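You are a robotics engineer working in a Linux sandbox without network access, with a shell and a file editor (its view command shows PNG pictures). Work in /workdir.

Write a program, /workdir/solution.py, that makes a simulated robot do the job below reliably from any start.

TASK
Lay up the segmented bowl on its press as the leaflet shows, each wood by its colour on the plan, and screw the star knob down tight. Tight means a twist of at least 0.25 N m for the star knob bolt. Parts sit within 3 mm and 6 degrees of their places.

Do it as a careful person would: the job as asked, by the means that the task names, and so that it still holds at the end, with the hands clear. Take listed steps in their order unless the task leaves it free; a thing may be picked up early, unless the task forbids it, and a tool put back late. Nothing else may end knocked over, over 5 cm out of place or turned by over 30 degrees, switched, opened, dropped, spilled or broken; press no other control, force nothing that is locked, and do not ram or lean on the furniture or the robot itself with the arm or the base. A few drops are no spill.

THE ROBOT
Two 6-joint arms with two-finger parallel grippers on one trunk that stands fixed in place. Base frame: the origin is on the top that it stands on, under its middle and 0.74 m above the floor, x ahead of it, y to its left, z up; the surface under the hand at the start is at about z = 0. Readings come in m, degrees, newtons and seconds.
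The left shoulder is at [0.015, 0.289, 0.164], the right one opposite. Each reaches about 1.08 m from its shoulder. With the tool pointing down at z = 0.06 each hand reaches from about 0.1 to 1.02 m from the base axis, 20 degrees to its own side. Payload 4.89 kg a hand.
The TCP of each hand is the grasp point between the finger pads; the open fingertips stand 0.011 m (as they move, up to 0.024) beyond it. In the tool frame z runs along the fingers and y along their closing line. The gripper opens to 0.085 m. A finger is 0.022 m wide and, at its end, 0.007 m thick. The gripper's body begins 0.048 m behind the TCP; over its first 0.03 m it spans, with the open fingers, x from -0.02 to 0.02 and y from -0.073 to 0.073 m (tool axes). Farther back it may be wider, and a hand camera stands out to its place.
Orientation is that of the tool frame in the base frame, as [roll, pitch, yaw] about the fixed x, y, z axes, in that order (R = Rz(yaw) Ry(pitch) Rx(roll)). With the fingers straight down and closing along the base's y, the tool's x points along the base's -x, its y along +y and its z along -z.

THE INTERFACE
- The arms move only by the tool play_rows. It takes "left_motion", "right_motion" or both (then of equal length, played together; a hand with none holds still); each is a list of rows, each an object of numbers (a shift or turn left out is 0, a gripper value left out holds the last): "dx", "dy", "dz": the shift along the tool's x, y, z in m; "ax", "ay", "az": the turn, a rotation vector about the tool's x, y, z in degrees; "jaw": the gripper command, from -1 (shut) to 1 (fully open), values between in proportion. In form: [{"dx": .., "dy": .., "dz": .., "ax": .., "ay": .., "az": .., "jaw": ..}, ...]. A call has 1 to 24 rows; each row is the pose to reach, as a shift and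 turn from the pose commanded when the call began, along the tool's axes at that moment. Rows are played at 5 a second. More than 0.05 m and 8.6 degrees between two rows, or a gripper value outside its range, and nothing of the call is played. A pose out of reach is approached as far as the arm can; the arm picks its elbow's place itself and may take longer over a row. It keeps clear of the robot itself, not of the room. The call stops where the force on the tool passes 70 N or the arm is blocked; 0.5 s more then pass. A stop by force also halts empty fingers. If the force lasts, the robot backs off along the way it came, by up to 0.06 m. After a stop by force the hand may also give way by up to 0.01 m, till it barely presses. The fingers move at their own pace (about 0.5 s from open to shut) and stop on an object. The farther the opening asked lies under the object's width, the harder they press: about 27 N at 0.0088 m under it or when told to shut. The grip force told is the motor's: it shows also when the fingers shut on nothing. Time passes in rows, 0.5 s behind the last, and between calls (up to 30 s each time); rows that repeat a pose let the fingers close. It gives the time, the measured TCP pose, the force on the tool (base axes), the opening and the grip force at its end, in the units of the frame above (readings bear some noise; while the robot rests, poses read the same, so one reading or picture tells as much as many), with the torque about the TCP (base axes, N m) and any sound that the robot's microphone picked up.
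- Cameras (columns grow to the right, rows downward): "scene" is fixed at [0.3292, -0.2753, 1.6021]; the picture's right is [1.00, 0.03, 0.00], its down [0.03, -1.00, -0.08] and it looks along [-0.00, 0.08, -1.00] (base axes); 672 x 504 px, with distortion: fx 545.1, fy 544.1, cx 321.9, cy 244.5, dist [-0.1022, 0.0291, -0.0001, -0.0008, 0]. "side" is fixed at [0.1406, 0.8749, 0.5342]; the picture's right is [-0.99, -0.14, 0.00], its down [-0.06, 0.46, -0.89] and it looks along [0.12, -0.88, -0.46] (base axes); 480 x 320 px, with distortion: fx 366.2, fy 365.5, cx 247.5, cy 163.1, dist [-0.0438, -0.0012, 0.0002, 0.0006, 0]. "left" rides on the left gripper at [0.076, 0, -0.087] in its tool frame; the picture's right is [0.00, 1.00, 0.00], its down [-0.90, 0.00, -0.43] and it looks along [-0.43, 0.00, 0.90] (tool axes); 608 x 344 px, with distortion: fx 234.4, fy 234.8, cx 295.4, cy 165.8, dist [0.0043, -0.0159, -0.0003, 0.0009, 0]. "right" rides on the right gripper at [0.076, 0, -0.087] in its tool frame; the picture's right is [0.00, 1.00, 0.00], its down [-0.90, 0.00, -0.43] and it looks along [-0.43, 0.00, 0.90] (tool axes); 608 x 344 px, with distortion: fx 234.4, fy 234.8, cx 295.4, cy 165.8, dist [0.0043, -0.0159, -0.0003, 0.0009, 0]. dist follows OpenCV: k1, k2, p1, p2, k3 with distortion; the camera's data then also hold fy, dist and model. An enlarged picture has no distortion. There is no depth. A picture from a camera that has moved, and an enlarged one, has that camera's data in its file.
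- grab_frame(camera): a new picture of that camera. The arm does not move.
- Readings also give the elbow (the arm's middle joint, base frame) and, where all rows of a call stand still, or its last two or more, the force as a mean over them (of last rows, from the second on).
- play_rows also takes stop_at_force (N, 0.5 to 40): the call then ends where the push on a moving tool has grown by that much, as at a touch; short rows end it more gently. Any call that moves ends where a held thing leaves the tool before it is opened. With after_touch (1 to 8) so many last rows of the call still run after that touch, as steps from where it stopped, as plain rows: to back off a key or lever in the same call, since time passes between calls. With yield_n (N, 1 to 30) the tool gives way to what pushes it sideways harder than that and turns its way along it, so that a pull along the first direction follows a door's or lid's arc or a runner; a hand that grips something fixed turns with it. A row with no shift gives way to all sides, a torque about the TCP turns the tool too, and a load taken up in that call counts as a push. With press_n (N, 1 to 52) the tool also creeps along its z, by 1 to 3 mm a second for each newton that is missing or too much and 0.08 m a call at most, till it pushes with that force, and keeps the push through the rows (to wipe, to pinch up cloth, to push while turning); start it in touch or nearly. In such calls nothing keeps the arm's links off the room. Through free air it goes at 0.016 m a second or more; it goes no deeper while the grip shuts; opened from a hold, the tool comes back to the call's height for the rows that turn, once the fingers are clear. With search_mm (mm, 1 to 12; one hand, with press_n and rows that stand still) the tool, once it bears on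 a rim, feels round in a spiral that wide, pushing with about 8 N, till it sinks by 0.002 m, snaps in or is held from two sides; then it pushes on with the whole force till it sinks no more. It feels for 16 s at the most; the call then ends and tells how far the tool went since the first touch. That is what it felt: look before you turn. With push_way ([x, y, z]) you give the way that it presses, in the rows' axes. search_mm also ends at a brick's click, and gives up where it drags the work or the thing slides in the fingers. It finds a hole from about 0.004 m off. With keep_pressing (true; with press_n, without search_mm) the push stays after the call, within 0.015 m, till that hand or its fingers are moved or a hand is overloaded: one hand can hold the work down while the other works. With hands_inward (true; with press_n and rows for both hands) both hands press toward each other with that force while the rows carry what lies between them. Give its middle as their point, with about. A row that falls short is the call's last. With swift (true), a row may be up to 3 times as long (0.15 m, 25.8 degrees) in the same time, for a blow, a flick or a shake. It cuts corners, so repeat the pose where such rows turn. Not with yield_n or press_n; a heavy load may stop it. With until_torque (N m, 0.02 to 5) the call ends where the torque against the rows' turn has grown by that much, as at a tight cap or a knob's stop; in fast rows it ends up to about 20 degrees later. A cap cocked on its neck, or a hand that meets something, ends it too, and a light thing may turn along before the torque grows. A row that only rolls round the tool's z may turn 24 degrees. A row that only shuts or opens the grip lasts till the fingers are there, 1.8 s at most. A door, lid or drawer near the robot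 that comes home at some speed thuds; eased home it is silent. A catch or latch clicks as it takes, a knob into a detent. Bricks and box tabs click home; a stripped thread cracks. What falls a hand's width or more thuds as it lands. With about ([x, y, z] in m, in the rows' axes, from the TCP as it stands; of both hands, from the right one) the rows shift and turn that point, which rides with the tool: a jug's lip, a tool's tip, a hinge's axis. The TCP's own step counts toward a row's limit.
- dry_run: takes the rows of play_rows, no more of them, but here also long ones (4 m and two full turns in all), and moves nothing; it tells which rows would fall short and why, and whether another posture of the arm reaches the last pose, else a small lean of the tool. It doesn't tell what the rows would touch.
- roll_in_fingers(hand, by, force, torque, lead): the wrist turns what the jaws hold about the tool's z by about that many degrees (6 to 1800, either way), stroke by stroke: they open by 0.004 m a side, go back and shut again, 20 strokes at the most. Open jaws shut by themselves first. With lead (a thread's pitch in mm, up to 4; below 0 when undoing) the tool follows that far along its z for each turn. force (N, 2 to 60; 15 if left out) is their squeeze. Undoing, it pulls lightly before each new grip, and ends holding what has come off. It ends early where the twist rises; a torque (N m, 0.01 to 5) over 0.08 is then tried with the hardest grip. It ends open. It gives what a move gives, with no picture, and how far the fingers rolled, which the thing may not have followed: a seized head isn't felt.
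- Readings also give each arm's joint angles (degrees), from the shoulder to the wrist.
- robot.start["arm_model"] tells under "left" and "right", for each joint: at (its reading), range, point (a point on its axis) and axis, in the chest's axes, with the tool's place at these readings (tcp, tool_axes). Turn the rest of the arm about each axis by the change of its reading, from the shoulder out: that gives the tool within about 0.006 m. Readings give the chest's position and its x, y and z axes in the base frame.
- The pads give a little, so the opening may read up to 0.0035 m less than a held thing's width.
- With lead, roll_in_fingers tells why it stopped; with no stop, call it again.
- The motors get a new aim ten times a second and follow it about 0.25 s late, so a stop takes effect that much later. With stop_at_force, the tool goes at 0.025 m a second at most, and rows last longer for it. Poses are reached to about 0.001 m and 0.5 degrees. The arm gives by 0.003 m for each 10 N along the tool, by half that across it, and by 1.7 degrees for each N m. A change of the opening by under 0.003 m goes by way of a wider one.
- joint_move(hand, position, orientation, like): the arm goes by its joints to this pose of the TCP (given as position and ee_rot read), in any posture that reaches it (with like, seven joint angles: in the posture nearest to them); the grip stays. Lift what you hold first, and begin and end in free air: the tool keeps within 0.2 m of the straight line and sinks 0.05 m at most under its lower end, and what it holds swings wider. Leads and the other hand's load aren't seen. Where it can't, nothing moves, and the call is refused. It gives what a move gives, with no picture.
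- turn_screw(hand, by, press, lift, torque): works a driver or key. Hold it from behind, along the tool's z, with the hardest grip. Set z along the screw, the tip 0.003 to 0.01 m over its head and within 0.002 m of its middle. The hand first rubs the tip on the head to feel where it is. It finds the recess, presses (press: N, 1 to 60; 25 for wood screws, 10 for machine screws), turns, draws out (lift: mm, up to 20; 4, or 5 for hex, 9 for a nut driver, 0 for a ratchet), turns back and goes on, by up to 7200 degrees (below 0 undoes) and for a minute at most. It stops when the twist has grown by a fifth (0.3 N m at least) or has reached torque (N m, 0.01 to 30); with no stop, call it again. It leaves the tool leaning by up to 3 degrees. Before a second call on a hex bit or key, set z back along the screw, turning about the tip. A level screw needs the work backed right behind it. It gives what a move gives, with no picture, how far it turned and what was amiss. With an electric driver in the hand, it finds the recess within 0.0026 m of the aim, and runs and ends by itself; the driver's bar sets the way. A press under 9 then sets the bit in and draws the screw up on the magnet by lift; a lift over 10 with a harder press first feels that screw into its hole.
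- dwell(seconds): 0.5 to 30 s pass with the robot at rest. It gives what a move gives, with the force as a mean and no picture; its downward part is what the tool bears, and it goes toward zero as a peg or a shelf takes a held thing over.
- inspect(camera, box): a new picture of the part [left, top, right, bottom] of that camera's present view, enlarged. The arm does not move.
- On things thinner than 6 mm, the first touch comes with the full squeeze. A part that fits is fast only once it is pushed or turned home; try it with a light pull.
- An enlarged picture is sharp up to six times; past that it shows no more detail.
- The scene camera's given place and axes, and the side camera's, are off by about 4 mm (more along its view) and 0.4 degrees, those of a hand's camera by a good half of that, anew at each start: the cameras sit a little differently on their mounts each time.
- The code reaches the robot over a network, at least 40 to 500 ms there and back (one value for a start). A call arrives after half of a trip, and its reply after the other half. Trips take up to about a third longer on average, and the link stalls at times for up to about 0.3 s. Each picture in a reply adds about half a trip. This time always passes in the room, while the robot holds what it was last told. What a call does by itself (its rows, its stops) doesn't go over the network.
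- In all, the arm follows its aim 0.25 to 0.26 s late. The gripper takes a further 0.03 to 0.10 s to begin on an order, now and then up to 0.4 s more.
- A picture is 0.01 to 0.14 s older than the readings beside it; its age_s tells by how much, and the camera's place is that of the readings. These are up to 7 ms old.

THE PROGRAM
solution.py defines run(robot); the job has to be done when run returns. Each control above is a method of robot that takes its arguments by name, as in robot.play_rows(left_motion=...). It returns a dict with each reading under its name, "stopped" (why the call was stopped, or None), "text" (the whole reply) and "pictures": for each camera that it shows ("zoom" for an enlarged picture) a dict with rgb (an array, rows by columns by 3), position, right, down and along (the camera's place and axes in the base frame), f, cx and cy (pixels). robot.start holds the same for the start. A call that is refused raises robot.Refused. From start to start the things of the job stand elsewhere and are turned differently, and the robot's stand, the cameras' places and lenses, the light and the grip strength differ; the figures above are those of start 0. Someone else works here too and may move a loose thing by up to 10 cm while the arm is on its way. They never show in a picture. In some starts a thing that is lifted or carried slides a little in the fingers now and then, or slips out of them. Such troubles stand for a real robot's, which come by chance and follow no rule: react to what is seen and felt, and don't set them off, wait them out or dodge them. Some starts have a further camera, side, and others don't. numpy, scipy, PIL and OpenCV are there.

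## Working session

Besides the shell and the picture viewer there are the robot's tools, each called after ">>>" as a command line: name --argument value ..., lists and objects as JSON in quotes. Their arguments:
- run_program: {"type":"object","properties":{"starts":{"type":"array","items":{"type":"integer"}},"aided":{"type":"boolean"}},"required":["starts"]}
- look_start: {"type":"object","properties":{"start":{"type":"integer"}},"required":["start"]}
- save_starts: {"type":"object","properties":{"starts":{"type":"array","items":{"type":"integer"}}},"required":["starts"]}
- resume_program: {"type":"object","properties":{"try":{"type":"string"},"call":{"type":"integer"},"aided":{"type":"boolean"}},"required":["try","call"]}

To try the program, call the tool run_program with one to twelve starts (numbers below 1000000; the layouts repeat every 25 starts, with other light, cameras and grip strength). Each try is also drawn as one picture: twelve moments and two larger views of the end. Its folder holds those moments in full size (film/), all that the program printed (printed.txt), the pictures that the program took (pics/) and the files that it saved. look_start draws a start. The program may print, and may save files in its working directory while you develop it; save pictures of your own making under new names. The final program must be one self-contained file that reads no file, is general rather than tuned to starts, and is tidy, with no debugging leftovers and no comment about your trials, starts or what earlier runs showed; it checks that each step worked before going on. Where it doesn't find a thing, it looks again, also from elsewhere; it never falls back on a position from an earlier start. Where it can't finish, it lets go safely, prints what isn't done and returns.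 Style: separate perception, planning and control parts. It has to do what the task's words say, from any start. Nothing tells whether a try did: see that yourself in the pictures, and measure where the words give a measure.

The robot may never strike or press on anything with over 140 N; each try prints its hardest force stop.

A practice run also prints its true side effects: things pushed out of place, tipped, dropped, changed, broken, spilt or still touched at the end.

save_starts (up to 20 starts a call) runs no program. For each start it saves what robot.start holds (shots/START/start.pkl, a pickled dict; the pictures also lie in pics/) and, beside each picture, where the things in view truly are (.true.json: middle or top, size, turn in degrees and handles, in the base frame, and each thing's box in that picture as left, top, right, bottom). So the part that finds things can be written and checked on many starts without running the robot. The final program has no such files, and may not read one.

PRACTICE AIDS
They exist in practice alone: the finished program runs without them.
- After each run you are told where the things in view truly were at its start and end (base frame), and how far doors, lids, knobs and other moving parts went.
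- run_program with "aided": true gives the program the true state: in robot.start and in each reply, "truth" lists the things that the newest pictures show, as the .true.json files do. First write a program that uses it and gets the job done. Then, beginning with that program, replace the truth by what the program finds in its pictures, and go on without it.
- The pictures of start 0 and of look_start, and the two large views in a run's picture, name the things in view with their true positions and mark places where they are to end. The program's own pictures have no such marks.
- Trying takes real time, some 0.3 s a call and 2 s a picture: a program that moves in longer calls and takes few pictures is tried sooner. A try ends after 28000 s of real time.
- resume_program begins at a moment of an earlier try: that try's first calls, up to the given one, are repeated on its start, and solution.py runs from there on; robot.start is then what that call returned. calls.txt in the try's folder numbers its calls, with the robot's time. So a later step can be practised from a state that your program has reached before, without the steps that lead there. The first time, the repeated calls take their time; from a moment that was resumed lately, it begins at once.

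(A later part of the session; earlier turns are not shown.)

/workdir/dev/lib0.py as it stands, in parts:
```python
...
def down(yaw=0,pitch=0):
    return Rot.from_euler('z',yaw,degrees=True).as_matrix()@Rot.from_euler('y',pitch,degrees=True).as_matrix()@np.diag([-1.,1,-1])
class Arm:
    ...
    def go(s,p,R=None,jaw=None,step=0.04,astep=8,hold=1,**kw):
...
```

>>> run_program --starts '[1]'

```text
start 1: the program ran to its end; ended at 9 s after 14 calls; force stops 0; side effects: none; picture: runs/003_start1/film.png
truly, at the start (base frame, m): short cream segment middle [0.151, 0.143, 0.016], turned 15.0 degrees; short brown segment middle [0.298, 0.236, 0.016], turned -114.0 degrees; short cream segment middle [0.204, 0.392, 0.016], turned 110.0 degrees; short brown segment middle [0.366, 0.254, 0.016], turned -77.0 degrees; short cream segment middle [0.217, 0.217, 0.016], turned -117.0 degrees; short brown segment middle [0.367, 0.145, 0.016], turned -89.0 degrees; short cream segment middle [0.311, 0.141, 0.016], turned 64.0 degrees; short brown segment middle [0.277, 0.355, 0.016], turned 147.0 degrees; long red segment middle [0.426, 0.151, 0.016], turned -116.0 degrees; long cream segment middle [0.531, 0.257, 0.011], turned -92.0 degrees; long red segment middle [0.384, 0.343, 0.016], turned -115.0 degrees; long cream segment middle [0.373, 0.442, 0.011], turned 6.0 degrees; long red segment middle [0.559, 0.077, 0.016], turned -77.0 degrees; long cream segment middle [0.444, 0.245, 0.011], turned -88.0 degrees; long red segment middle [0.495, 0.149, 0.016], turned -92.0 degrees; long cream segment middle [0.488, 0.428, 0.011], turned -24.0 degrees
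truly, at the end (base frame, m): short cream segment middle [0.151, 0.143, 0.016], turned 15.0 degrees; short brown segment middle [0.298, 0.236, 0.016], turned -114.0 degrees; short cream segment middle [0.204, 0.392, 0.016], turned 110.0 degrees; short brown segment middle [0.366, 0.254, 0.016], turned -77.0 degrees; short cream segment middle [0.217, 0.217, 0.016], turned -117.0 degrees; short brown segment middle [0.367, 0.145, 0.016], turned -89.0 degrees; short cream segment middle [0.311, 0.141, 0.016], turned 64.0 degrees; short brown segment middle [0.277, 0.355, 0.016], turned 147.0 degrees; long red segment middle [0.426, 0.151, 0.016], turned -116.0 degrees; long cream segment middle [0.531, 0.257, 0.011], turned -92.0 degrees; long red segment middle [0.384, 0.343, 0.016], turned -115.0 degrees; long cream segment middle [0.373, 0.442, 0.011], turned 6.0 degrees; long red segment middle [0.559, 0.077, 0.016], turned -77.0 degrees; long cream segment middle [0.444, 0.245, 0.011], turned -88.0 degrees; long red segment middle [0.495, 0.149, 0.016], turned -92.0 degrees; long cream segment middle [0.488, 0.428, 0.011], turned -24.0 degrees
time_s: 1.3
left_position: [0.4492, 0.3293, 0.3501]
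left_ee_rot: [180.0, 0.1, 180.0]
left_wrist_force: [-0.9, -0.3, 0.1]
left_torque: [0.0, 0.01, 0.02]
left_finger_gap: 0.0852
left_gripper_force: 0.1
left_joint angles: [-6.5, -15.7, 0.0, 103.0, 87.3, 90.0, -6.5]
left_elbow: [-0.0525, 0.4003, 0.5728]
right_position: [0.5845, -0.18, 0.2814]
right_ee_rot: [180.0, 0.0, -180.0]
right_wrist_force: [-0.6, 0.2, -0.2]
right_torque: [-0.02, -0.02, 0.01]
right_finger_gap: 0.0851
right_gripper_force: 0.0
right_joint angles: [11.1, 10.0, 0.0, 88.7, 98.7, 90.0, 11.2]
right_elbow: [0.1296, -0.4016, 0.5823]
left joints allow a turn about the tool's z of: [160.0, -180.0]
chest position: [0.0001, 0.0, 0.1639]
chest axes: [[1.0, 0.0001, 0.0], [-0.0001, 1.0, 0.0], [0.0, 0.0, 1.0]] []
time_s: 3.5
left_position: [0.4494, 0.3293, 0.3501]
left_ee_rot: [180.0, 0.0, 180.0]
left_wrist_force: [0.0, 0.0, -0.4]
left_torque: [0.0, -0.02, -0.03]
left_finger_gap: 0.0852
left_gripper_force: 0.0
left_joint angles: [-6.5, -15.7, 0.0, 102.9, 87.3, 90.0, -6.5]
left_elbow: [-0.0512, 0.4005, 0.5748]
right_position: [0.52, 0.0502, 0.2688]
right_ee_rot: [179.9, 24.9, 179.9]
right_wrist_force: [0.0, 0.0, -1.0]
right_torque: [0.01, -0.01, 0.0]
right_finger_gap: 0.0851
right_gripper_force: 0.1
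right_joint angles: [39.6, 14.8, 0.0, 93.1, 127.6, 105.6, 37.0]
right_elbow: [0.1385, -0.3441, 0.5759]
right joints allow a turn about the tool's z of: [130.0, -210.0]
chest position: [0.0001, 0.0, 0.1639]
chest axes: [[1.0, 0.0001, 0.0], [-0.0001, 1.0, 0.0], [0.0, 0.0, 1.0]] []
taken
3.42 times; it has an f, cx and cy of its own {'position': array([0.4152, 0.0504, 0.3158]), 'right': array([0.0013, 1.    , 0.0033]), 'down': array([ 0.6382, -0.0033,  0.7699]), 'along': array([ 0.7699,  0.0011, -0.6382]), 'f': 802.7, 'cx': -107.9, 'cy': -82.9, 'age_s': 0.022, 'rgb': (346, 608, 3)}
```

```bash
cd /workdir; ls -R runs/003_start1; cat runs/003_start1/calls.txt
```

```text
runs/003_start1:
calls.txt
film
film.png
pics
printed.txt
solution.py

runs/003_start1/film:
00_0s.png
01_0s.png
02_0s.png
03_5s.png
04_5s.png
05_5s.png
06_5s.png
07_5s.png
08_5s.png
09_9s.png
10_9s.png
11_9s.png

runs/003_start1/pics:
000_left.json
000_left.png
000_right.json
000_right.png
000_scene.json
000_scene.png
000_side.json
000_side.png
003_right.json
003_right.png
004_zoom.json
004_zoom.png
005_zoom.json
005_zoom.png
006_zoom.json
006_zoom.png
008_zoom.json
008_zoom.png
009_zoom.json
009_zoom.png
010_zoom.json
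010_zoom.png
011_zoom.json
011_zoom.png
012_zoom.json
012_zoom.png
013_zoom.json
013_zoom.png
014_zoom.json
014_zoom.png
015_zoom.json
015_zoom.png
1 1.3 s play_rows
2 3.5 s play_rows
3 3.8 s grab_frame
4 4.2 s inspect
5 4.7 s inspect
6 5.1 s inspect
7 5.5 s inspect
8 6.0 s inspect
9 6.4 s inspect
10 6.8 s inspect
11 7.3 s inspect
12 7.7 s inspect
13 8.2 s inspect
14 8.6 s inspect
```

View /workdir/runs/003_start1/film.png

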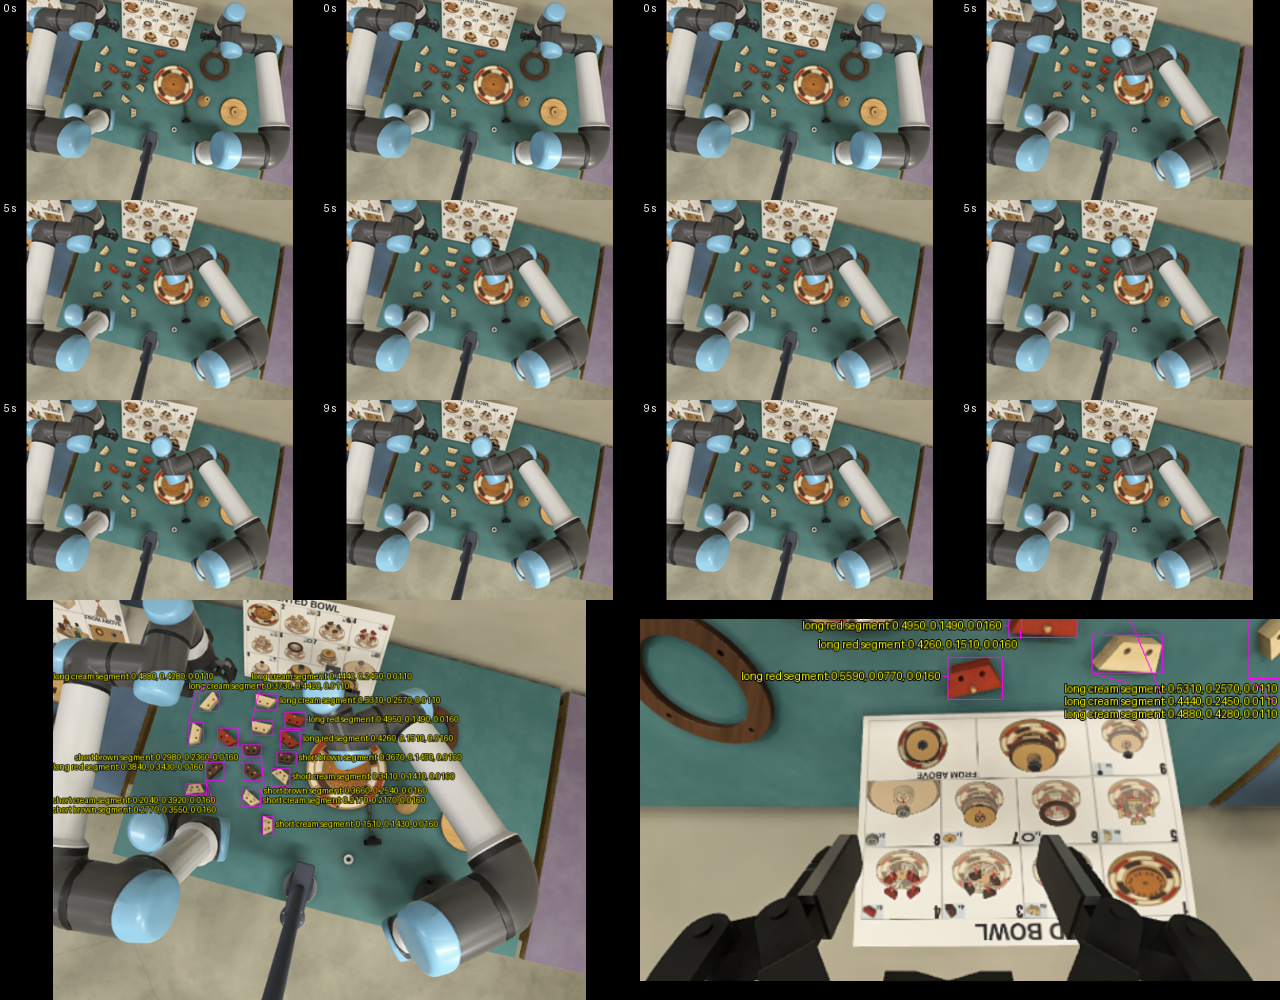

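```bash
cd /workdir; cat dev/lib0.py > solution.py; cat >> solution.py <<'E'
def proj(pic,P):
    d=np.array(P)-pic['position']
    return pic['cx']+pic['f']*(d@pic['right'])/(d@pic['along']),pic['cy']+pic['f']*(d@pic['down'])/(d@pic['along'])
def run(robot):
    L=Arm(robot,'left');R=Arm(robot,'right')
    r=L.go([0.40,0.45,0.35])
    r=R.go([0.60,0.10,0.30],down(0,-40))
    r=robot.grab_frame(camera='right')
    for y in (10,70,130):
        for x in (150,230,310,390):
            r=robot.inspect(camera='right',box=[x,y,x+100,y+75])
    # look at the press
    r=R.go([0.40,-0.03,0.30],down(0,0))
    r=R.go([0.36,-0.03,0.12],down(0,0))
    r=robot.grab_frame(camera='right')
    r=R.go([0.40,-0.03,0.16],down(0,25))
    r=robot.grab_frame(camera='right')
E
```

```text
(no output)
```

>>> run_program --starts '[1]'

```text
start 1: the program ran to its end; ended at 17 s after 20 calls; force stops 0; side effects: none; picture: runs/004_start1/film.png
truly, at the start (base frame, m): short cream segment middle [0.151, 0.143, 0.016], turned 15.0 degrees; short brown segment middle [0.298, 0.236, 0.016], turned -114.0 degrees; short cream segment middle [0.204, 0.392, 0.016], turned 110.0 degrees; short brown segment middle [0.366, 0.254, 0.016], turned -77.0 degrees; short cream segment middle [0.217, 0.217, 0.016], turned -117.0 degrees; short brown segment middle [0.367, 0.145, 0.016], turned -89.0 degrees; short cream segment middle [0.311, 0.141, 0.016], turned 64.0 degrees; short brown segment middle [0.277, 0.355, 0.016], turned 147.0 degrees; long red segment middle [0.426, 0.151, 0.016], turned -116.0 degrees; long cream segment middle [0.531, 0.257, 0.011], turned -92.0 degrees; long red segment middle [0.384, 0.343, 0.016], turned -115.0 degrees; long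 cream segment middle [0.373, 0.442, 0.011], turned 6.0 degrees; long red segment middle [0.559, 0.077, 0.016], turned -77.0 degrees; long cream segment middle [0.444, 0.245, 0.011], turned -88.0 degrees; long red segment middle [0.495, 0.149, 0.016], turned -92.0 degrees; long cream segment middle [0.488, 0.428, 0.011], turned -24.0 degrees
truly, at the end (base frame, m): short cream segment middle [0.151, 0.143, 0.016], turned 15.0 degrees; short brown segment middle [0.298, 0.236, 0.016], turned -114.0 degrees; short cream segment middle [0.204, 0.392, 0.016], turned 110.0 degrees; short brown segment middle [0.366, 0.254, 0.016], turned -77.0 degrees; short cream segment middle [0.217, 0.217, 0.016], turned -117.0 degrees; short brown segment middle [0.367, 0.145, 0.016], turned -89.0 degrees; short cream segment middle [0.311, 0.141, 0.016], turned 64.0 degrees; short brown segment middle [0.277, 0.355, 0.016], turned 147.0 degrees; long red segment middle [0.426, 0.151, 0.016], turned -116.0 degrees; long cream segment middle [0.531, 0.257, 0.011], turned -92.0 degrees; long red segment middle [0.384, 0.343, 0.016], turned -115.0 degrees; long cream segment middle [0.373, 0.442, 0.011], turned 6.0 degrees; long red segment middle [0.559, 0.077, 0.016], turned -77.0 degrees; long cream segment middle [0.444, 0.245, 0.011], turned -88.0 degrees; long red segment middle [0.495, 0.149, 0.016], turned -92.0 degrees; long cream segment middle [0.488, 0.428, 0.011], turned -24.0 degrees
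```

```bash
cd /workdir; ls runs/004_start1/pics/*.png; python3 - <<'E'
import cv2,glob,numpy as np
f=sorted(glob.glob('runs/004_start1/pics/*zoom.png'))
ims=[cv2.imread(x) for x in f];print([i.shape for i in ims])
g=np.vstack([np.hstack(ims[k:k+4]) for k in (0,4,8)])
cv2.imwrite('dev/a.png',g[::-1,::-1])
f=sorted(glob.glob('runs/004_start1/pics/*right.png'))
cv2.imwrite('dev/b.png',cv2.resize(np.vstack([cv2.imread(x) for x in f[1:]]),None,fx=1.6,fy=1.6))
E
```

```text
runs/004_start1/pics/000_left.png
runs/004_start1/pics/000_right.png
runs/004_start1/pics/000_scene.png
runs/004_start1/pics/000_side.png
runs/004_start1/pics/003_right.png
runs/004_start1/pics/004_zoom.png
runs/004_start1/pics/006_zoom.png
runs/004_start1/pics/007_zoom.png
runs/004_start1/pics/008_zoom.png
runs/004_start1/pics/009_zoom.png
runs/004_start1/pics/010_zoom.png
runs/004_start1/pics/011_zoom.png
runs/004_start1/pics/012_zoom.png
runs/004_start1/pics/013_zoom.png
runs/004_start1/pics/014_zoom.png
runs/004_start1/pics/015_zoom.png
runs/004_start1/pics/016_zoom.png
runs/004_start1/pics/020_right.png
runs/004_start1/pics/022_right.png
[(346, 608, 3), (346, 608, 3), (346, 608, 3), (346, 608, 3), (346, 608, 3), (346, 608, 3), (346, 608, 3), (346, 608, 3), (346, 608, 3), (346, 608, 3), (346, 608, 3), (346, 608, 3)]
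```

View /workdir/dev/a.png

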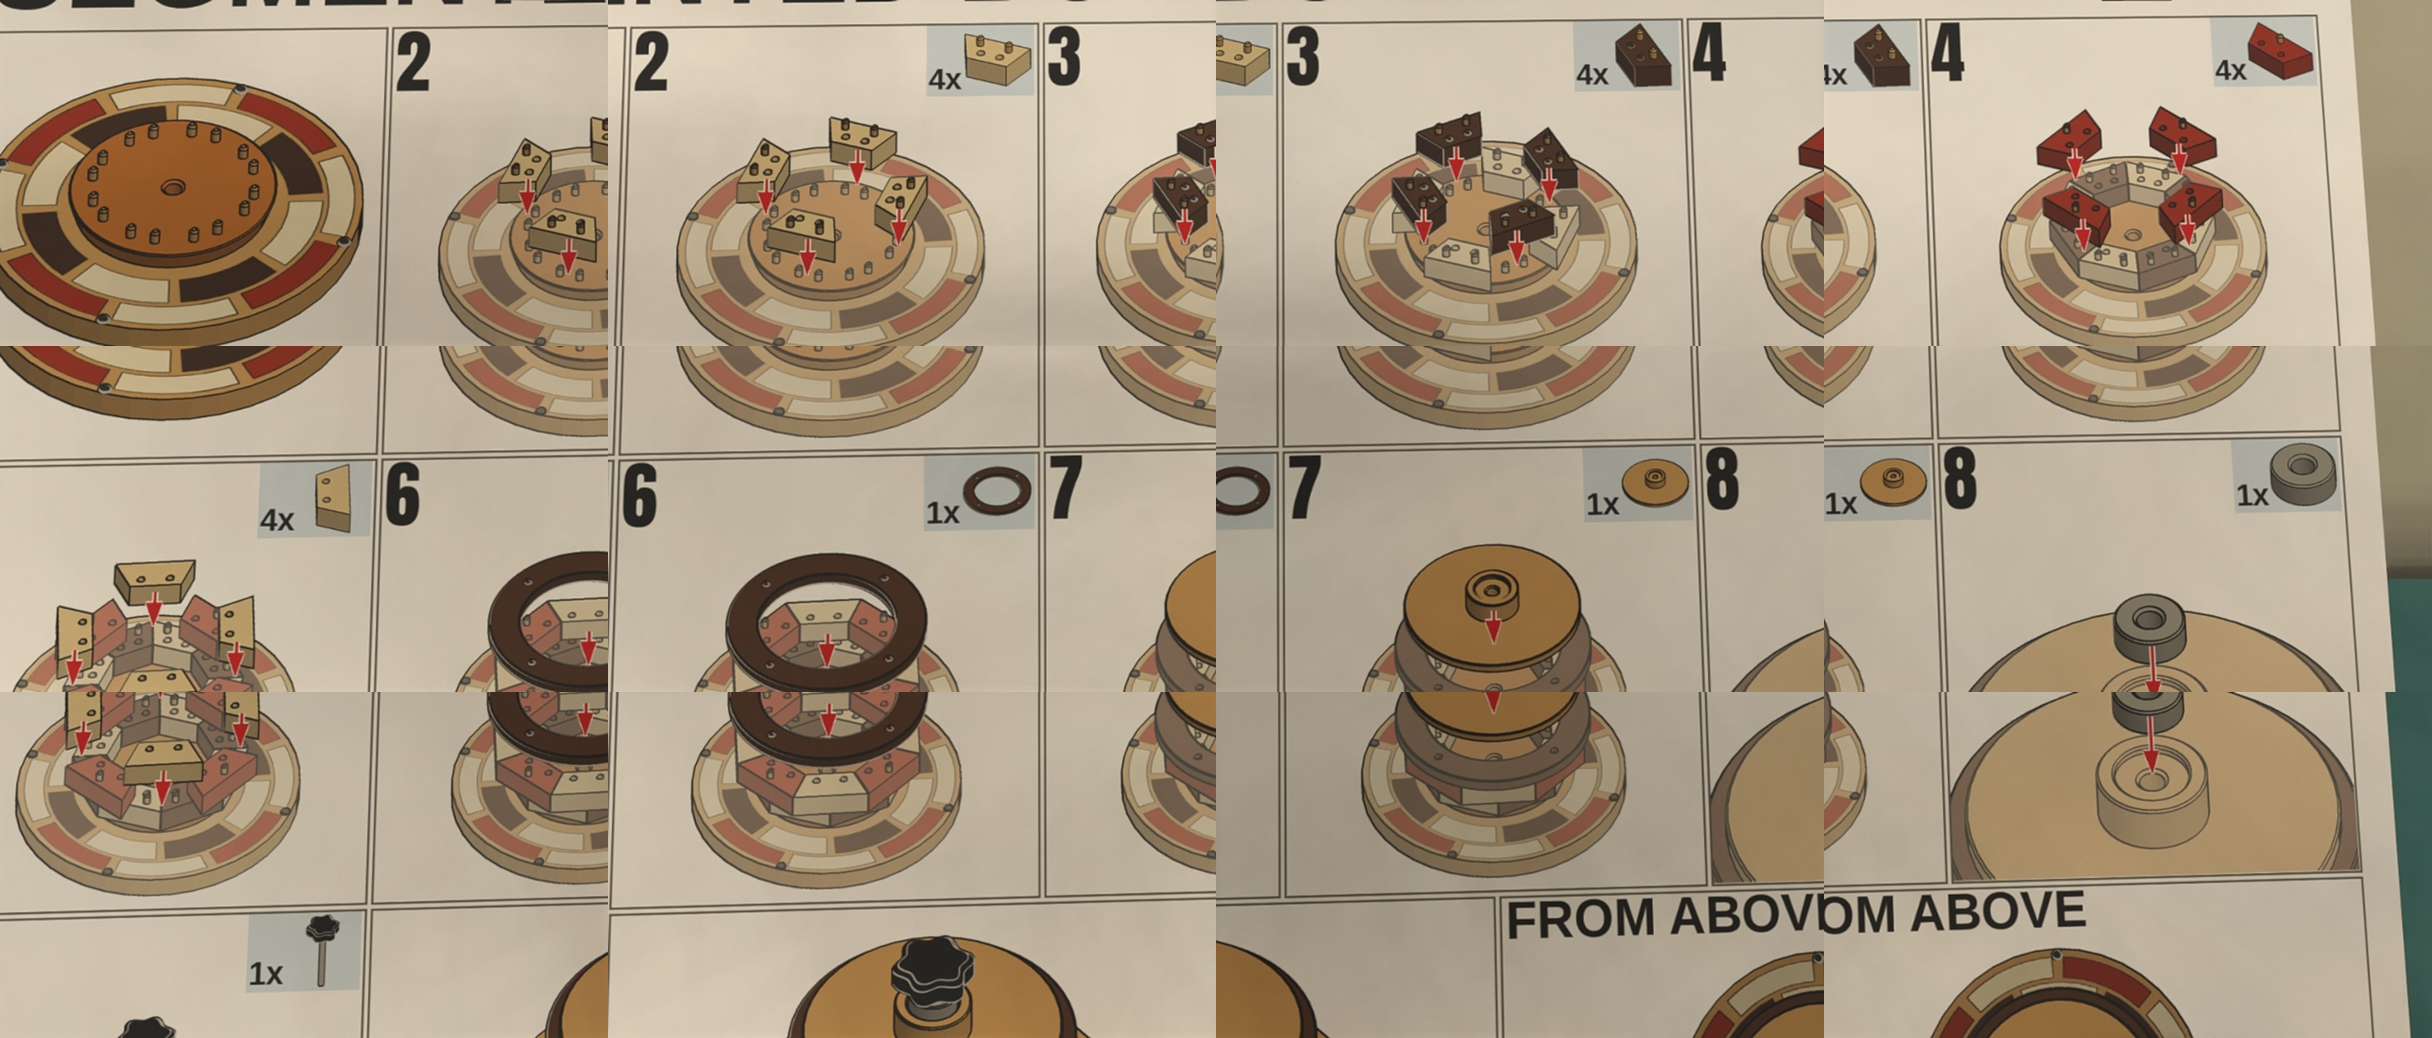

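View /workdir/dev/b.png

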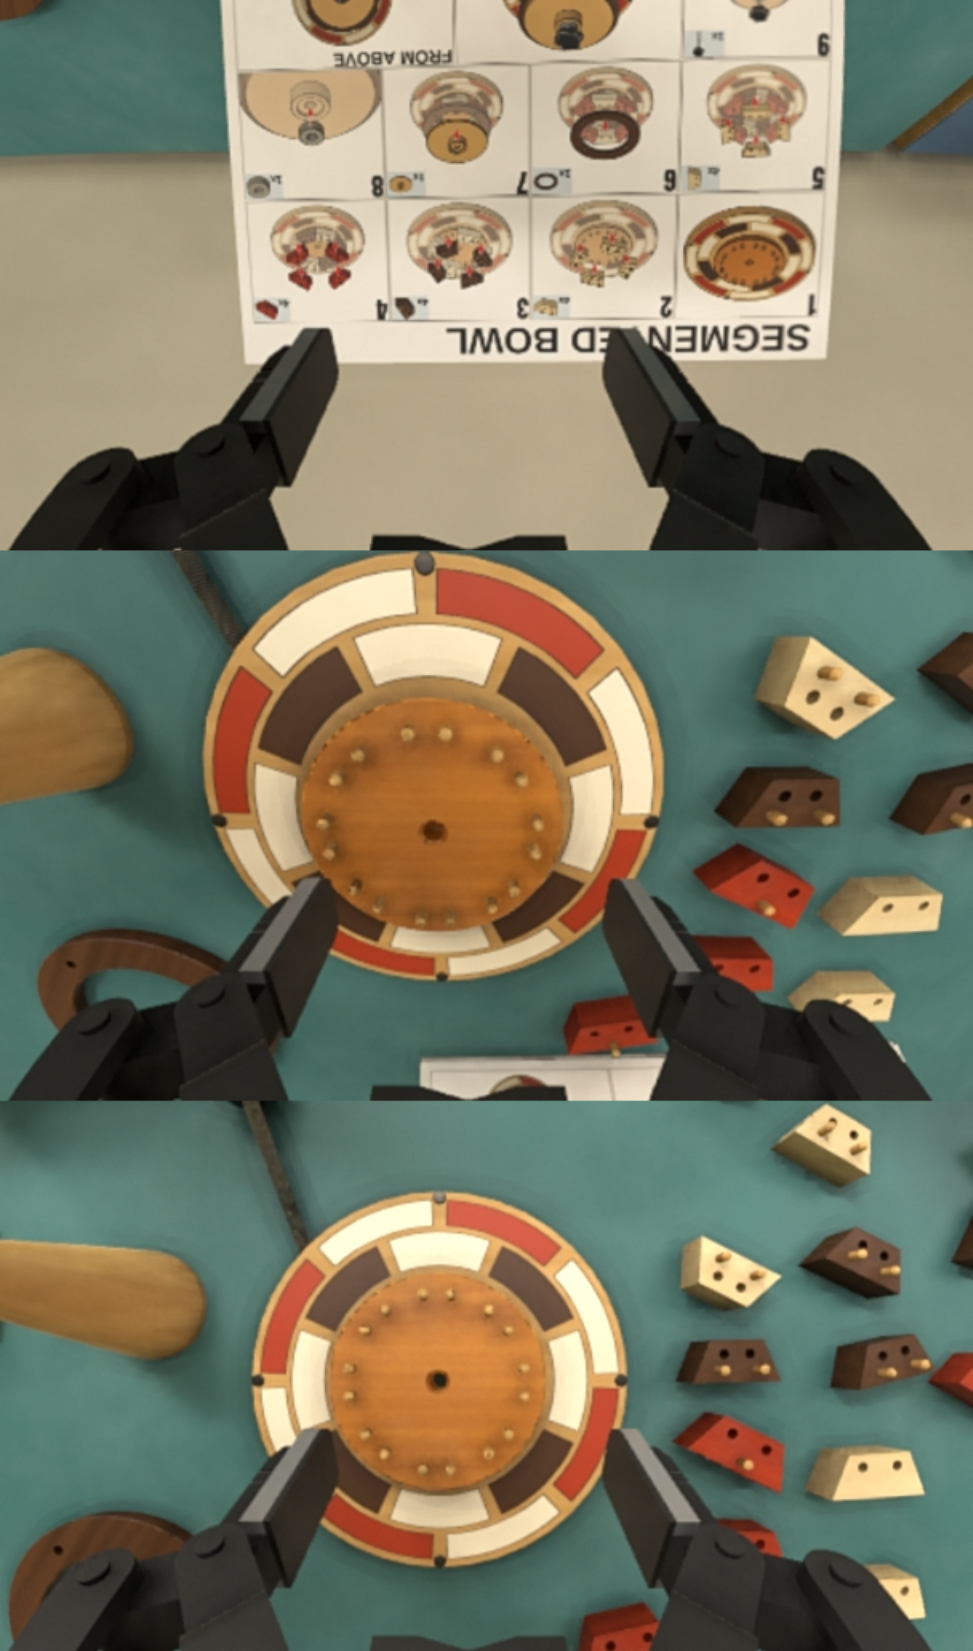

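```bash
cd /workdir; cat >> dev/lib0.py <<'E'
def proj(pic,P):
    d=np.array(P)-pic['position']
    return pic['cx']+pic['f']*(d@pic['right'])/(d@pic['along']),pic['cy']+pic['f']*(d@pic['down'])/(d@pic['along'])
CAMP=np.array([0.076,0,-0.087]);CAMR=np.array([[0,1,0],[-0.9023,0,-0.4311],[-0.4311,0,0.9023]])
def campic(arm):
    return dict(position=arm.p+arm.R@CAMP,right=arm.R@CAMR[0],down=arm.R@CAMR[1],along=arm.R@CAMR[2],f=234.4,cx=295.4,cy=165.8)
DATA=[]
def snap(arm,P,rad,tag):
    pic=campic(arm);u,v=proj(pic,P);d=(np.array(P)-pic['position'])@pic['along'];h=234.4*rad/d
    box=[max(0,int(u-h)),max(0,int(v-h)),min(608,int(u+h)),min(344,int(v+h))]
    r=arm.robot.inspect(camera=arm.name,box=box)
    DATA.append(dict(tag=tag,hand=arm.name,pic=r['pictures']['zoom'],box=box,cmd=(arm.p.copy(),arm.R.copy()),last={k:v for k,v in arm.last.items() if k!='pictures'}))
def view(arm,P,h,yaw,pitch=0,xoff=0.04):
    R=down(yaw,pitch)
    return arm.go(np.array(P)-R@np.array([xoff,0,h]),R,hold=2)
def save(): pickle.dump(DATA,open('data.pkl','wb'))
E
python3 - <<'E'
import pickle,numpy as np,cv2
s=pickle.load(open('/workdir/shots/1/start.pkl','rb'));p=s['pictures']['scene']
K=np.array([[p['f'],0,p['cx']],[0,p['fy'],p['cy']],[0,0,1]])
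for n,u,v,z in [('press',370.5,212.5,.03),('ring',474,166,.01),('plate',523,281,.01),('vase',445,255,.02),('washer',372,326,.01),('knob',402,302,.02),('tip',397,260,0.005),('pole',312,360,0),('leafL',241,100,0),('leafR',400,128,0)]:
    x,y=cv2.undistortPoints(np.array([[[u,v]]],float),K,p['dist'])[0,0]
    d=p['along']+x*p['right']+y*p['down'];print(n,(p['position']+d*(z-p['position'][2])/d[2]).round(3))
E
```

```text
press [ 0.38 -0.05  0.03]
ring [ 0.568 -0.277  0.01 ]
plate [ 0.313 -0.458  0.01 ]
vase [ 0.326 -0.252  0.02 ]
washer [ 0.116 -0.121  0.01 ]
knob [ 0.189 -0.176  0.02 ]
tip [ 0.287 -0.143  0.005]
pole [ 0.001 -0.002  0.   ]
leafL [0.592 0.344 0.   ]
leafR [ 0.621 -0.073  0.   ]
```

```bash
cd /workdir; cat dev/lib0.py > solution.py; cat >> solution.py <<'E'
def run(robot):
    L=Arm(robot,'left');R=Arm(robot,'right')
    L.go([0.40,0.45,0.35])
    P=[0.38,-0.05,0.03]
    R.go([0.42,-0.05,0.30],down(0,0))
    for h,yaw,pitch in [(0.16,0,0),(0.10,0,0),(0.14,0,-25),(0.14,0,25),(0.16,60,0),(0.16,120,0),(0.14,180,0),(0.16,120,0),(0.16,0,0),(0.16,-90,0)]:
        view(R,P,h,yaw,pitch);snap(R,P,0.135,'press');snap(R,P,0.075,'disc')
        print(R.last['right_joint angles'],R.last['text'].splitlines()[-3])
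    R.go([0.42,-0.05,0.30],down(0,0))
    for tag,P,rad in [('ring',[0.568,-0.277,0.01],0.1),('plate',[0.313,-0.458,0.015],0.1),('washer',[0.116,-0.121,0.005],0.035),('bolt',[0.238,-0.16,0.01],0.09)]:
        R.go(np.array(P)+[0,0,0.28],down(0,0))
        for h,yaw,pitch in [(0.17,0,0),(0.17,90,0),(0.2,90,-25),(0.17,0,0),(0.17,-60,0)]:
            view(R,P,h,yaw,pitch);snap(R,P,rad,tag)
            if tag=='plate':snap(R,np.array(P)+[0,0,0.01],0.04,'boss')
        R.go(np.array(P)+[0,0,0.28],down(0,0))
    R.go([0.45,-0.42,0.3],down(0,0))
    P=[0.38,-0.05,0.03]
    L.go([0.42,-0.05,0.30],down(0,0))
    for h,yaw,pitch in [(0.16,0,0),(0.10,0,0),(0.14,0,-25),(0.14,0,25),(0.16,-60,0),(0.16,-120,0),(0.14,-180,0),(0.16,-120,0),(0.16,0,0),(0.16,90,0)]:
        view(L,P,h,yaw,pitch);snap(L,P,0.135,'press');snap(L,P,0.075,'disc')
        print(L.last['left_joint angles'],L.last['text'].splitlines()[-3])
    L.go([0.42,-0.05,0.30],down(0,0))
    for tag,P in [('sc',[0.311, 0.141, 0.016]),('sb',[0.367, 0.145, 0.016]),('lr',[0.426, 0.151, 0.016]),('lc',[0.444, 0.245, 0.011])]:
        for h,yaw,pitch in [(0.08,0,0),(0.08,90,0),(0.08,0,-25),(0.08,-90,0),(0.08,-170,0),(0.08,-90,0)]:
            view(L,P,h,yaw,pitch,0.03);snap(L,P,0.045,tag)
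    save()
E
```

```text
(no output)
```

>>> run_program --starts '[1]'

```text
start 1: the program ran to its end; ended at 270 s after 167 calls; force stops 0; side effects: none; picture: runs/005_start1/film.png
truly, at the start (base frame, m): short cream segment middle [0.151, 0.143, 0.016], turned 15.0 degrees; short brown segment middle [0.298, 0.236, 0.016], turned -114.0 degrees; short cream segment middle [0.204, 0.392, 0.016], turned 110.0 degrees; short brown segment middle [0.366, 0.254, 0.016], turned -77.0 degrees; short cream segment middle [0.217, 0.217, 0.016], turned -117.0 degrees; short brown segment middle [0.367, 0.145, 0.016], turned -89.0 degrees; short cream segment middle [0.311, 0.141, 0.016], turned 64.0 degrees; short brown segment middle [0.277, 0.355, 0.016], turned 147.0 degrees; long red segment middle [0.426, 0.151, 0.016], turned -116.0 degrees; long cream segment middle [0.531, 0.257, 0.011], turned -92.0 degrees; long red segment middle [0.384, 0.343, 0.016], turned -115.0 degrees; long cream segment middle [0.373, 0.442, 0.011], turned 6.0 degrees; long red segment middle [0.559, 0.077, 0.016], turned -77.0 degrees; long cream segment middle [0.444, 0.245, 0.011], turned -88.0 degrees; long red segment middle [0.495, 0.149, 0.016], turned -92.0 degrees; long cream segment middle [0.488, 0.428, 0.011], turned -24.0 degrees
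truly, at the end (base frame, m): short cream segment middle [0.151, 0.143, 0.016], turned 15.0 degrees; short brown segment middle [0.298, 0.236, 0.016], turned -114.0 degrees; short cream segment middle [0.204, 0.392, 0.016], turned 110.0 degrees; short brown segment middle [0.366, 0.254, 0.016], turned -77.0 degrees; short cream segment middle [0.217, 0.217, 0.016], turned -117.0 degrees; short brown segment middle [0.367, 0.145, 0.016], turned -89.0 degrees; short cream segment middle [0.311, 0.141, 0.016], turned 64.0 degrees; short brown segment middle [0.277, 0.355, 0.016], turned 147.0 degrees; long red segment middle [0.426, 0.151, 0.016], turned -116.0 degrees; long cream segment middle [0.531, 0.257, 0.011], turned -92.0 degrees; long red segment middle [0.384, 0.343, 0.016], turned -115.0 degrees; long cream segment middle [0.373, 0.442, 0.011], turned 6.0 degrees; long red segment middle [0.559, 0.077, 0.016], turned -77.0 degrees; long cream segment middle [0.444, 0.245, 0.011], turned -88.0 degrees; long red segment middle [0.495, 0.149, 0.016], turned -92.0 degrees; long cream segment middle [0.488, 0.428, 0.011], turned -24.0 degrees
[30.8, 5.2, 0.0, 108.4, 113.6, 90.0, 30.8] right joints allow a turn about the tool's z of: [140.0, -200.0]
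[30.5, 9.4, 0.0, 113.4, 122.8, 90.0, 30.5] right joints allow a turn about the tool's z of: [140.0, -200.0]
[43.6, -2.2, 0.0, 128.0, 144.5, 106.9, 40.8] right joints allow a turn about the tool's z of: [130.0, -210.0]
[23.2, 23.3, 0.0, 89.9, 90.2, 80.4, 21.3] right joints allow a turn about the tool's z of: [150.0, -190.0]
[35.3, 7.0, 0.0, 106.0, 112.7, 90.1, -24.5] right joints allow a turn about the tool's z of: [200.0, -150.0]
[38.1, 3.6, 0.0, 109.7, 113.1, 90.0, -81.8] right joints allow a turn about the tool's z of: [250.0, -90.0]
[36.1, -0.6, 0.0, 117.3, 116.6, 90.0, -143.9] right joints allow a turn about the tool's z of: [310.0, -30.0]
[38.2, 3.7, 0.0, 109.8, 113.2, 90.1, -81.7] right joints allow a turn about the tool's z of: [250.0, -90.0]
[30.7, 5.2, 0.0, 108.1, 113.3, 89.8, 30.6] right joints allow a turn about the tool's z of: [140.0, -200.0]
[28.9, -2.9, 0.0, 116.3, 113.7, 89.8, 119.0] right joints allow a turn about the tool's z of: [50.0, -290.0]
[39.7, 15.0, 0.0, 96.1, 111.1, 90.0, 39.6] left joints allow a turn about the tool's z of: [210.0, -130.0]
[39.5, 18.6, 0.0, 101.1, 119.7, 90.0, 39.5] left joints allow a turn about the tool's z of: [210.0, -130.0]
[52.1, 9.6, 0.0, 114.1, 139.7, 109.3, 49.4] left joints allow a turn about the tool's z of: [220.0, -120.0]
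[31.1, 31.7, 0.0, 77.8, 87.7, 77.4, 28.5] left joints allow a turn about the tool's z of: [200.0, -140.0]
[43.3, 17.2, 0.0, 93.2, 110.5, 89.9, -16.7] left joints allow a turn about the tool's z of: [150.0, -190.0]
[46.1, 14.6, 0.0, 97.1, 111.7, 89.9, -74.1] left joints allow a turn about the tool's z of: [100.0, -250.0]
[44.9, 10.3, 0.0, 105.4, 115.9, 89.9, -135.0] left joints allow a turn about the tool's z of: [40.0, -310.0]
[46.2, 14.6, 0.0, 96.9, 111.5, 90.2, -73.6] left joints allow a turn about the tool's z of: [100.0, -240.0]
[39.5, 15.1, 0.0, 96.2, 111.4, 89.8, 39.5] left joints allow a turn about the tool's z of: [210.0, -130.0]
[38.9, 7.6, 0.0, 105.4, 113.3, 90.0, 128.9] left joints allow a turn about the tool's z of: [300.0, -40.0]
```

```bash
cd /workdir; ls runs/005_start1; cat > dev/sheet.py <<'E'
import pickle,sys,cv2,numpy as np
def sheet(ims,path,cols=3):
    ims=[np.ascontiguousarray(i) for i in ims]
    h=max(i.shape[0] for i in ims);w=max(i.shape[1] for i in ims)
    rows=(len(ims)+cols-1)//cols
    g=np.zeros((rows*h,cols*w,3),np.uint8)
    for k,i in enumerate(ims): g[k//cols*h:k//cols*h+i.shape[0],k%cols*w:k%cols*w+i.shape[1]]=i
    cv2.imwrite(path,g[:,:,::-1])
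E
cd dev; python3 - <<'E'
from sheet import *
D=pickle.load(open('../runs/005_start1/data.pkl','rb'))
for i,d in enumerate(D): print(i,d['tag'],d['box'],d['pic']['rgb'].shape,d['pic']['f'],d['pic']['cx'],d['pic']['cy'],(np.array(d['last'][d['hand']+'_position'])-d['cmd'][0]).round(4))
g=lambda t:[d['pic']['rgb'] for d in D if d['tag']==t]
sheet(g('press')[:3]+g('disc')[:3]+g('sc')[:3],'a.png')
sheet(g('ring')[:3]+g('plate')[:3]+g('boss')[:3],'b.png')
sheet(g('washer')[:3]+g('bolt')[:3]+[g('sb')[0],g('lr')[0],g('lc')[0]],'c.png')
E
```

```text
calls.txt
data.pkl
film
film.png
pics
printed.txt
solution.py
0 press [162, 0, 428, 225] (346, 608, 3) 358.4 304.9 254.9 [-0.0011 -0.0001 -0.0022]
1 disc [221, 19, 369, 166] (346, 608, 3) 551.0 305.1 344.9 [-0.0011 -0.0001 -0.0022]
2 press [123, 0, 467, 276] (346, 608, 3) 290.6 305.0 208.0 [ 0.0016 -0.001  -0.0012]
3 disc [199, 9, 390, 199] (346, 608, 3) 425.9 305.8 285.2 [ 0.0016 -0.001  -0.0012]
4 press [151, 0, 439, 239] (346, 608, 3) 337.1 305.0 240.1 [-0.0001  0.0008 -0.0011]
5 disc [215, 16, 375, 176] (346, 608, 3) 506.2 305.1 323.3 [-0.0001  0.0008 -0.0011]
6 press [151, 0, 439, 239] (346, 608, 3) 337.1 305.0 240.1 [ 0.0003 -0.0018  0.0007]
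7 disc [215, 16, 375, 176] (346, 608, 3) 506.2 305.1 323.3 [ 0.0003 -0.0018  0.0007]
8 press [162, 0, 428, 225] (346, 608, 3) 358.4 304.9 254.9 [0.0005 0.0004 0.    ]
9 disc [221, 19, 369, 166] (346, 608, 3) 551.0 305.1 344.9 [0.0005 0.0004 0.    ]
10 press [162, 0, 428, 225] (346, 608, 3) 358.4 304.9 254.9 [-0.0005  0.0006  0.0007]
11 disc [221, 19, 369, 166] (346, 608, 3) 551.0 305.1 344.9 [-0.0005  0.0006  0.0007]
12 press [151, 0, 439, 239] (346, 608, 3) 337.1 305.0 240.1 [0.0007 0.0007 0.0007]
13 disc [215, 16, 375, 176] (346, 608, 3) 506.2 305.1 323.3 [0.0007 0.0007 0.0007]
14 press [162, 0, 428, 225] (346, 608, 3) 358.4 304.9 254.9 [-0.0007  0.001  -0.0009]
15 disc [221, 19, 369, 166] (346, 608, 3) 551.0 305.1 344.9 [-0.0007  0.001  -0.0009]
16 press [162, 0, 428, 225] (346, 608, 3) 358.4 304.9 254.9 [0.0004 0.0002 0.0003]
17 disc [221, 19, 369, 166] (346, 608, 3) 551.0 305.1 344.9 [0.0004 0.0002 0.0003]
18 press [162, 0, 428, 225] (346, 608, 3) 358.4 304.9 254.9 [-0.0005  0.0001  0.0007]
19 disc [221, 19, 369, 166] (346, 608, 3) 551.0 305.1 344.9 [-0.0005  0.0001  0.0007]
20 ring [200, 0, 390, 186] (346, 608, 3) 434.6 305.1 308.1 [ 0.0023 -0.0004 -0.0012]
21 ring [200, 0, 390, 186] (346, 608, 3) 434.6 305.1 308.1 [ 0.0006  0.0004 -0.0007]
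22 ring [210, 2, 380, 173] (346, 608, 3) 472.9 305.0 330.9 [-0.0005  0.0008 -0.0008]
23 ring [200, 0, 390, 186] (346, 608, 3) 434.6 305.1 308.1 [0.002  0.0005 0.0006]
24 ring [200, 0, 390, 186] (346, 608, 3) 434.6 305.1 308.1 [-0.0009 -0.0007 -0.0003]
25 plate [200, 0, 390, 186] (346, 608, 3) 434.6 305.1 308.1 [-0.0011  0.0012 -0.0005]
26 boss [256, 53, 334, 132] (346, 608, 3) 1027.0 305.8 493.0 [-0.0011  0.0012 -0.0005]
27 plate [200, 0, 390, 186] (346, 608, 3) 434.6 305.1 308.1 [ 0.0003 -0.0008  0.0002]
28 boss [256, 53, 334, 132] (346, 608, 3) 1027.0 305.8 493.0 [ 0.0003 -0.0008  0.0002]
29 plate [210, 2, 380, 173] (346, 608, 3) 472.9 305.0 330.9 [-0.0016 -0.0014 -0.0012]
30 boss [260, 57, 330, 127] (346, 608, 3) 1161.1 306.1 537.4 [-0.0016 -0.0014 -0.0012]
31 plate [200, 0, 390, 186] (346, 608, 3) 434.6 305.1 308.1 [0.0024 0.0026 0.0009]
32 boss [256, 53, 334, 132] (346, 608, 3) 1027.0 305.8 493.0 [0.0024 0.0026 0.0009]
33 plate [200, 0, 390, 186] (346, 608, 3) 434.6 305.1 308.1 [ 0.0003 -0.0001 -0.0001]
34 boss [256, 53, 334, 132] (346, 608, 3) 1027.0 305.8 493.0 [ 0.0003 -0.0001 -0.0001]
35 washer [262, 58, 328, 124] (346, 608, 3) 1228.0 306.2 563.7 [ 0.0022 -0.0007 -0.0002]
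36 washer [262, 58, 328, 124] (346, 608, 3) 1228.0 306.2 563.7 [-0.0001 -0.0008  0.001 ]
37 washer [265, 57, 325, 117] (346, 608, 3) 1352.6 306.1 626.1 [ 0.0019 -0.0004 -0.0002]
38 washer [262, 58, 328, 124] (346, 608, 3) 1228.0 306.2 563.7 [-0.0004 -0.     -0.0005]
39 washer [262, 58, 328, 124] (346, 608, 3) 1228.0 306.2 563.7 [-0.0006  0.0005 -0.001 ]
40 bolt [210, 6, 380, 176] (346, 608, 3) 475.7 305.2 324.7 [ 0.0001 -0.0031  0.0002]
41 bolt [210, 6, 380, 176] (346, 608, 3) 475.7 305.2 324.7 [ 0.0001 -0.0002 -0.0007]
42 bolt [218, 11, 372, 164] (346, 608, 3) 529.2 305.2 349.5 [-0.0021  0.001   0.0012]
43 bolt [210, 6, 380, 176] (346, 608, 3) 475.7 305.2 324.7 [0.0005 0.0009 0.0004]
44 bolt [210, 6, 380, 176] (346, 608, 3) 475.7 305.2 324.7 [ 0.0003 -0.0003 -0.0012]
45 press [162, 0, 428, 225] (346, 608, 3) 358.4 304.9 254.9 [-0.0023 -0.0005  0.0013]
46 disc [221, 19, 369, 166] (346, 608, 3) 551.0 305.1 344.9 [-0.0023 -0.0005  0.0013]
47 press [123, 0, 467, 276] (346, 608, 3) 290.6 305.0 208.0 [-0.0009  0.      0.0005]
48 disc [199, 9, 390, 199] (346, 608, 3) 425.9 305.8 285.2 [-0.0009  0.      0.0005]
49 press [151, 0, 439, 239] (346, 608, 3) 337.1 305.0 240.1 [ 0.0016 -0.002  -0.0011]
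50 disc [215, 16, 375, 176] (346, 608, 3) 506.2 305.1 323.3 [ 0.0016 -0.002  -0.0011]
51 press [151, 0, 439, 239] (346, 608, 3) 337.1 305.0 240.1 [ 0.0004  0.0016 -0.0012]
52 disc [215, 16, 375, 176] (346, 608, 3) 506.2 305.1 323.3 [ 0.0004  0.0016 -0.0012]
53 press [162, 0, 428, 225] (346, 608, 3) 358.4 304.9 254.9 [-0.0005 -0.0001  0.0016]
54 disc [221, 19, 369, 166] (346, 608, 3) 551.0 305.1 344.9 [-0.0005 -0.0001  0.0016]
55 press [162, 0, 428, 225] (346, 608, 3) 358.4 304.9 254.9 [-0.0002 -0.0003 -0.0018]
56 disc [221, 19, 369, 166] (346, 608, 3) 551.0 305.1 344.9 [-0.0002 -0.0003 -0.0018]
57 press [151, 0, 439, 239] (346, 608, 3) 337.1 305.0 240.1 [ 0.0004  0.0005 -0.0001]
58 disc [215, 16, 375, 176] (346, 608, 3) 506.2 305.1 323.3 [ 0.0004  0.0005 -0.0001]
59 press [162, 0, 428, 225] (346, 608, 3) 358.4 304.9 254.9 [-0.0006 -0.0002 -0.0001]
60 disc [221, 19, 369, 166] (346, 608, 3) 551.0 305.1 344.9 [-0.0006 -0.0002 -0.0001]
61 press [162, 0, 428, 225] (346, 608, 3) 358.4 304.9 254.9 [-0.0014 -0.0006  0.0001]
62 disc [221, 19, 369, 166] (346, 608, 3) 551.0 305.1 344.9 [-0.0014 -0.0006  0.0001]
63 press [162, 0, 428, 225] (346, 608, 3) 358.4 304.9 254.9 [-0.0008  0.0007 -0.0002]
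64 disc [221, 19, 369, 166] (346, 608, 3) 551.0 305.1 344.9 [-0.0008  0.0007 -0.0002]
65 sc [233, 62, 357, 185] (346, 608, 3) 660.2 305.2 291.7 [-0.0002 -0.0037 -0.0004]
66 sc [233, 62, 357, 185] (346, 608, 3) 660.2 305.2 291.7 [ 0.0007 -0.0007 -0.0006]
67 sc [233, 62, 357, 185] (346, 608, 3) 660.2 305.2 291.7 [ 0.0009 -0.0001 -0.0004]
68 sc [233, 62, 357, 185] (346, 608, 3) 660.2 305.2 291.7 [-0.0003 -0.0008  0.0003]
69 sc [233, 62, 357, 185] (346, 608, 3) 660.2 305.2 291.7 [-0.0006  0.0003 -0.0009]
70 sc [233, 62, 357, 185] (346, 608, 3) 660.2 305.2 291.7 [-0.0005 -0.0008 -0.0007]
71 sb [233, 62, 357, 185] (346, 608, 3) 660.2 305.2 291.7 [ 0.0005 -0.0004  0.0011]
72 sb [233, 62, 357, 185] (346, 608, 3) 660.2 305.2 291.7 [-0.0005  0.0003  0.0004]
73 sb [233, 62, 357, 185] (346, 608, 3) 660.2 305.2 291.7 [-0.0004  0.0003  0.0005]
74 sb [233, 62, 357, 185] (346, 608, 3) 660.2 305.2 291.7 [-0.0001 -0.0002  0.0003]
75 sb [233, 62, 357, 185] (346, 608, 3) 660.2 305.2 291.7 [ 0.0001  0.     -0.0004]
76 sb [233, 62, 357, 185] (346, 608, 3) 660.2 305.2 291.7 [0.0002 0.0003 0.0004]
77 lr [233, 62, 357, 185] (346, 608, 3) 660.2 305.2 291.7 [-0.      0.0009 -0.0015]
78 lr [233, 62, 357, 185] (346, 608, 3) 660.2 305.2 291.7 [ 0.0002 -0.0002  0.0002]
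79 lr [233, 62, 357, 185] (346, 608, 3) 660.2 305.2 291.7 [-0.0007  0.0006 -0.0004]
80 lr [233, 62, 357, 185] (346, 608, 3) 660.2 305.2 291.7 [-0.0006  0.0004  0.0007]
81 lr [233, 62, 357, 185] (346, 608, 3) 660.2 305.2 291.7 [ 0.0001  0.0004 -0.0001]
82 lr [233, 62, 357, 185] (346, 608, 3) 660.2 305.2 291.7 [-0.0002  0.0005  0.0004]
83 lc [233, 62, 357, 185] (346, 608, 3) 660.2 305.2 291.7 [-0.0008  0.0011 -0.0002]
84 lc [233, 62, 357, 185] (346, 608, 3) 660.2 305.2 291.7 [0.0014 0.0003 0.0007]
85 lc [233, 62, 357, 185] (346, 608, 3) 660.2 305.2 291.7 [0.0005 0.0011 0.0008]
86 lc [233, 62, 357, 185] (346, 608, 3) 660.2 305.2 291.7 [-0.0004 -0.0005  0.    ]
87 lc [233, 62, 357, 185] (346, 608, 3) 660.2 305.2 291.7 [ 0.0005 -0.0006 -0.0005]
88 lc [233, 62, 357, 185] (346, 608, 3) 660.2 305.2 291.7 [ 0.0002  0.0005 -0.0002]
```

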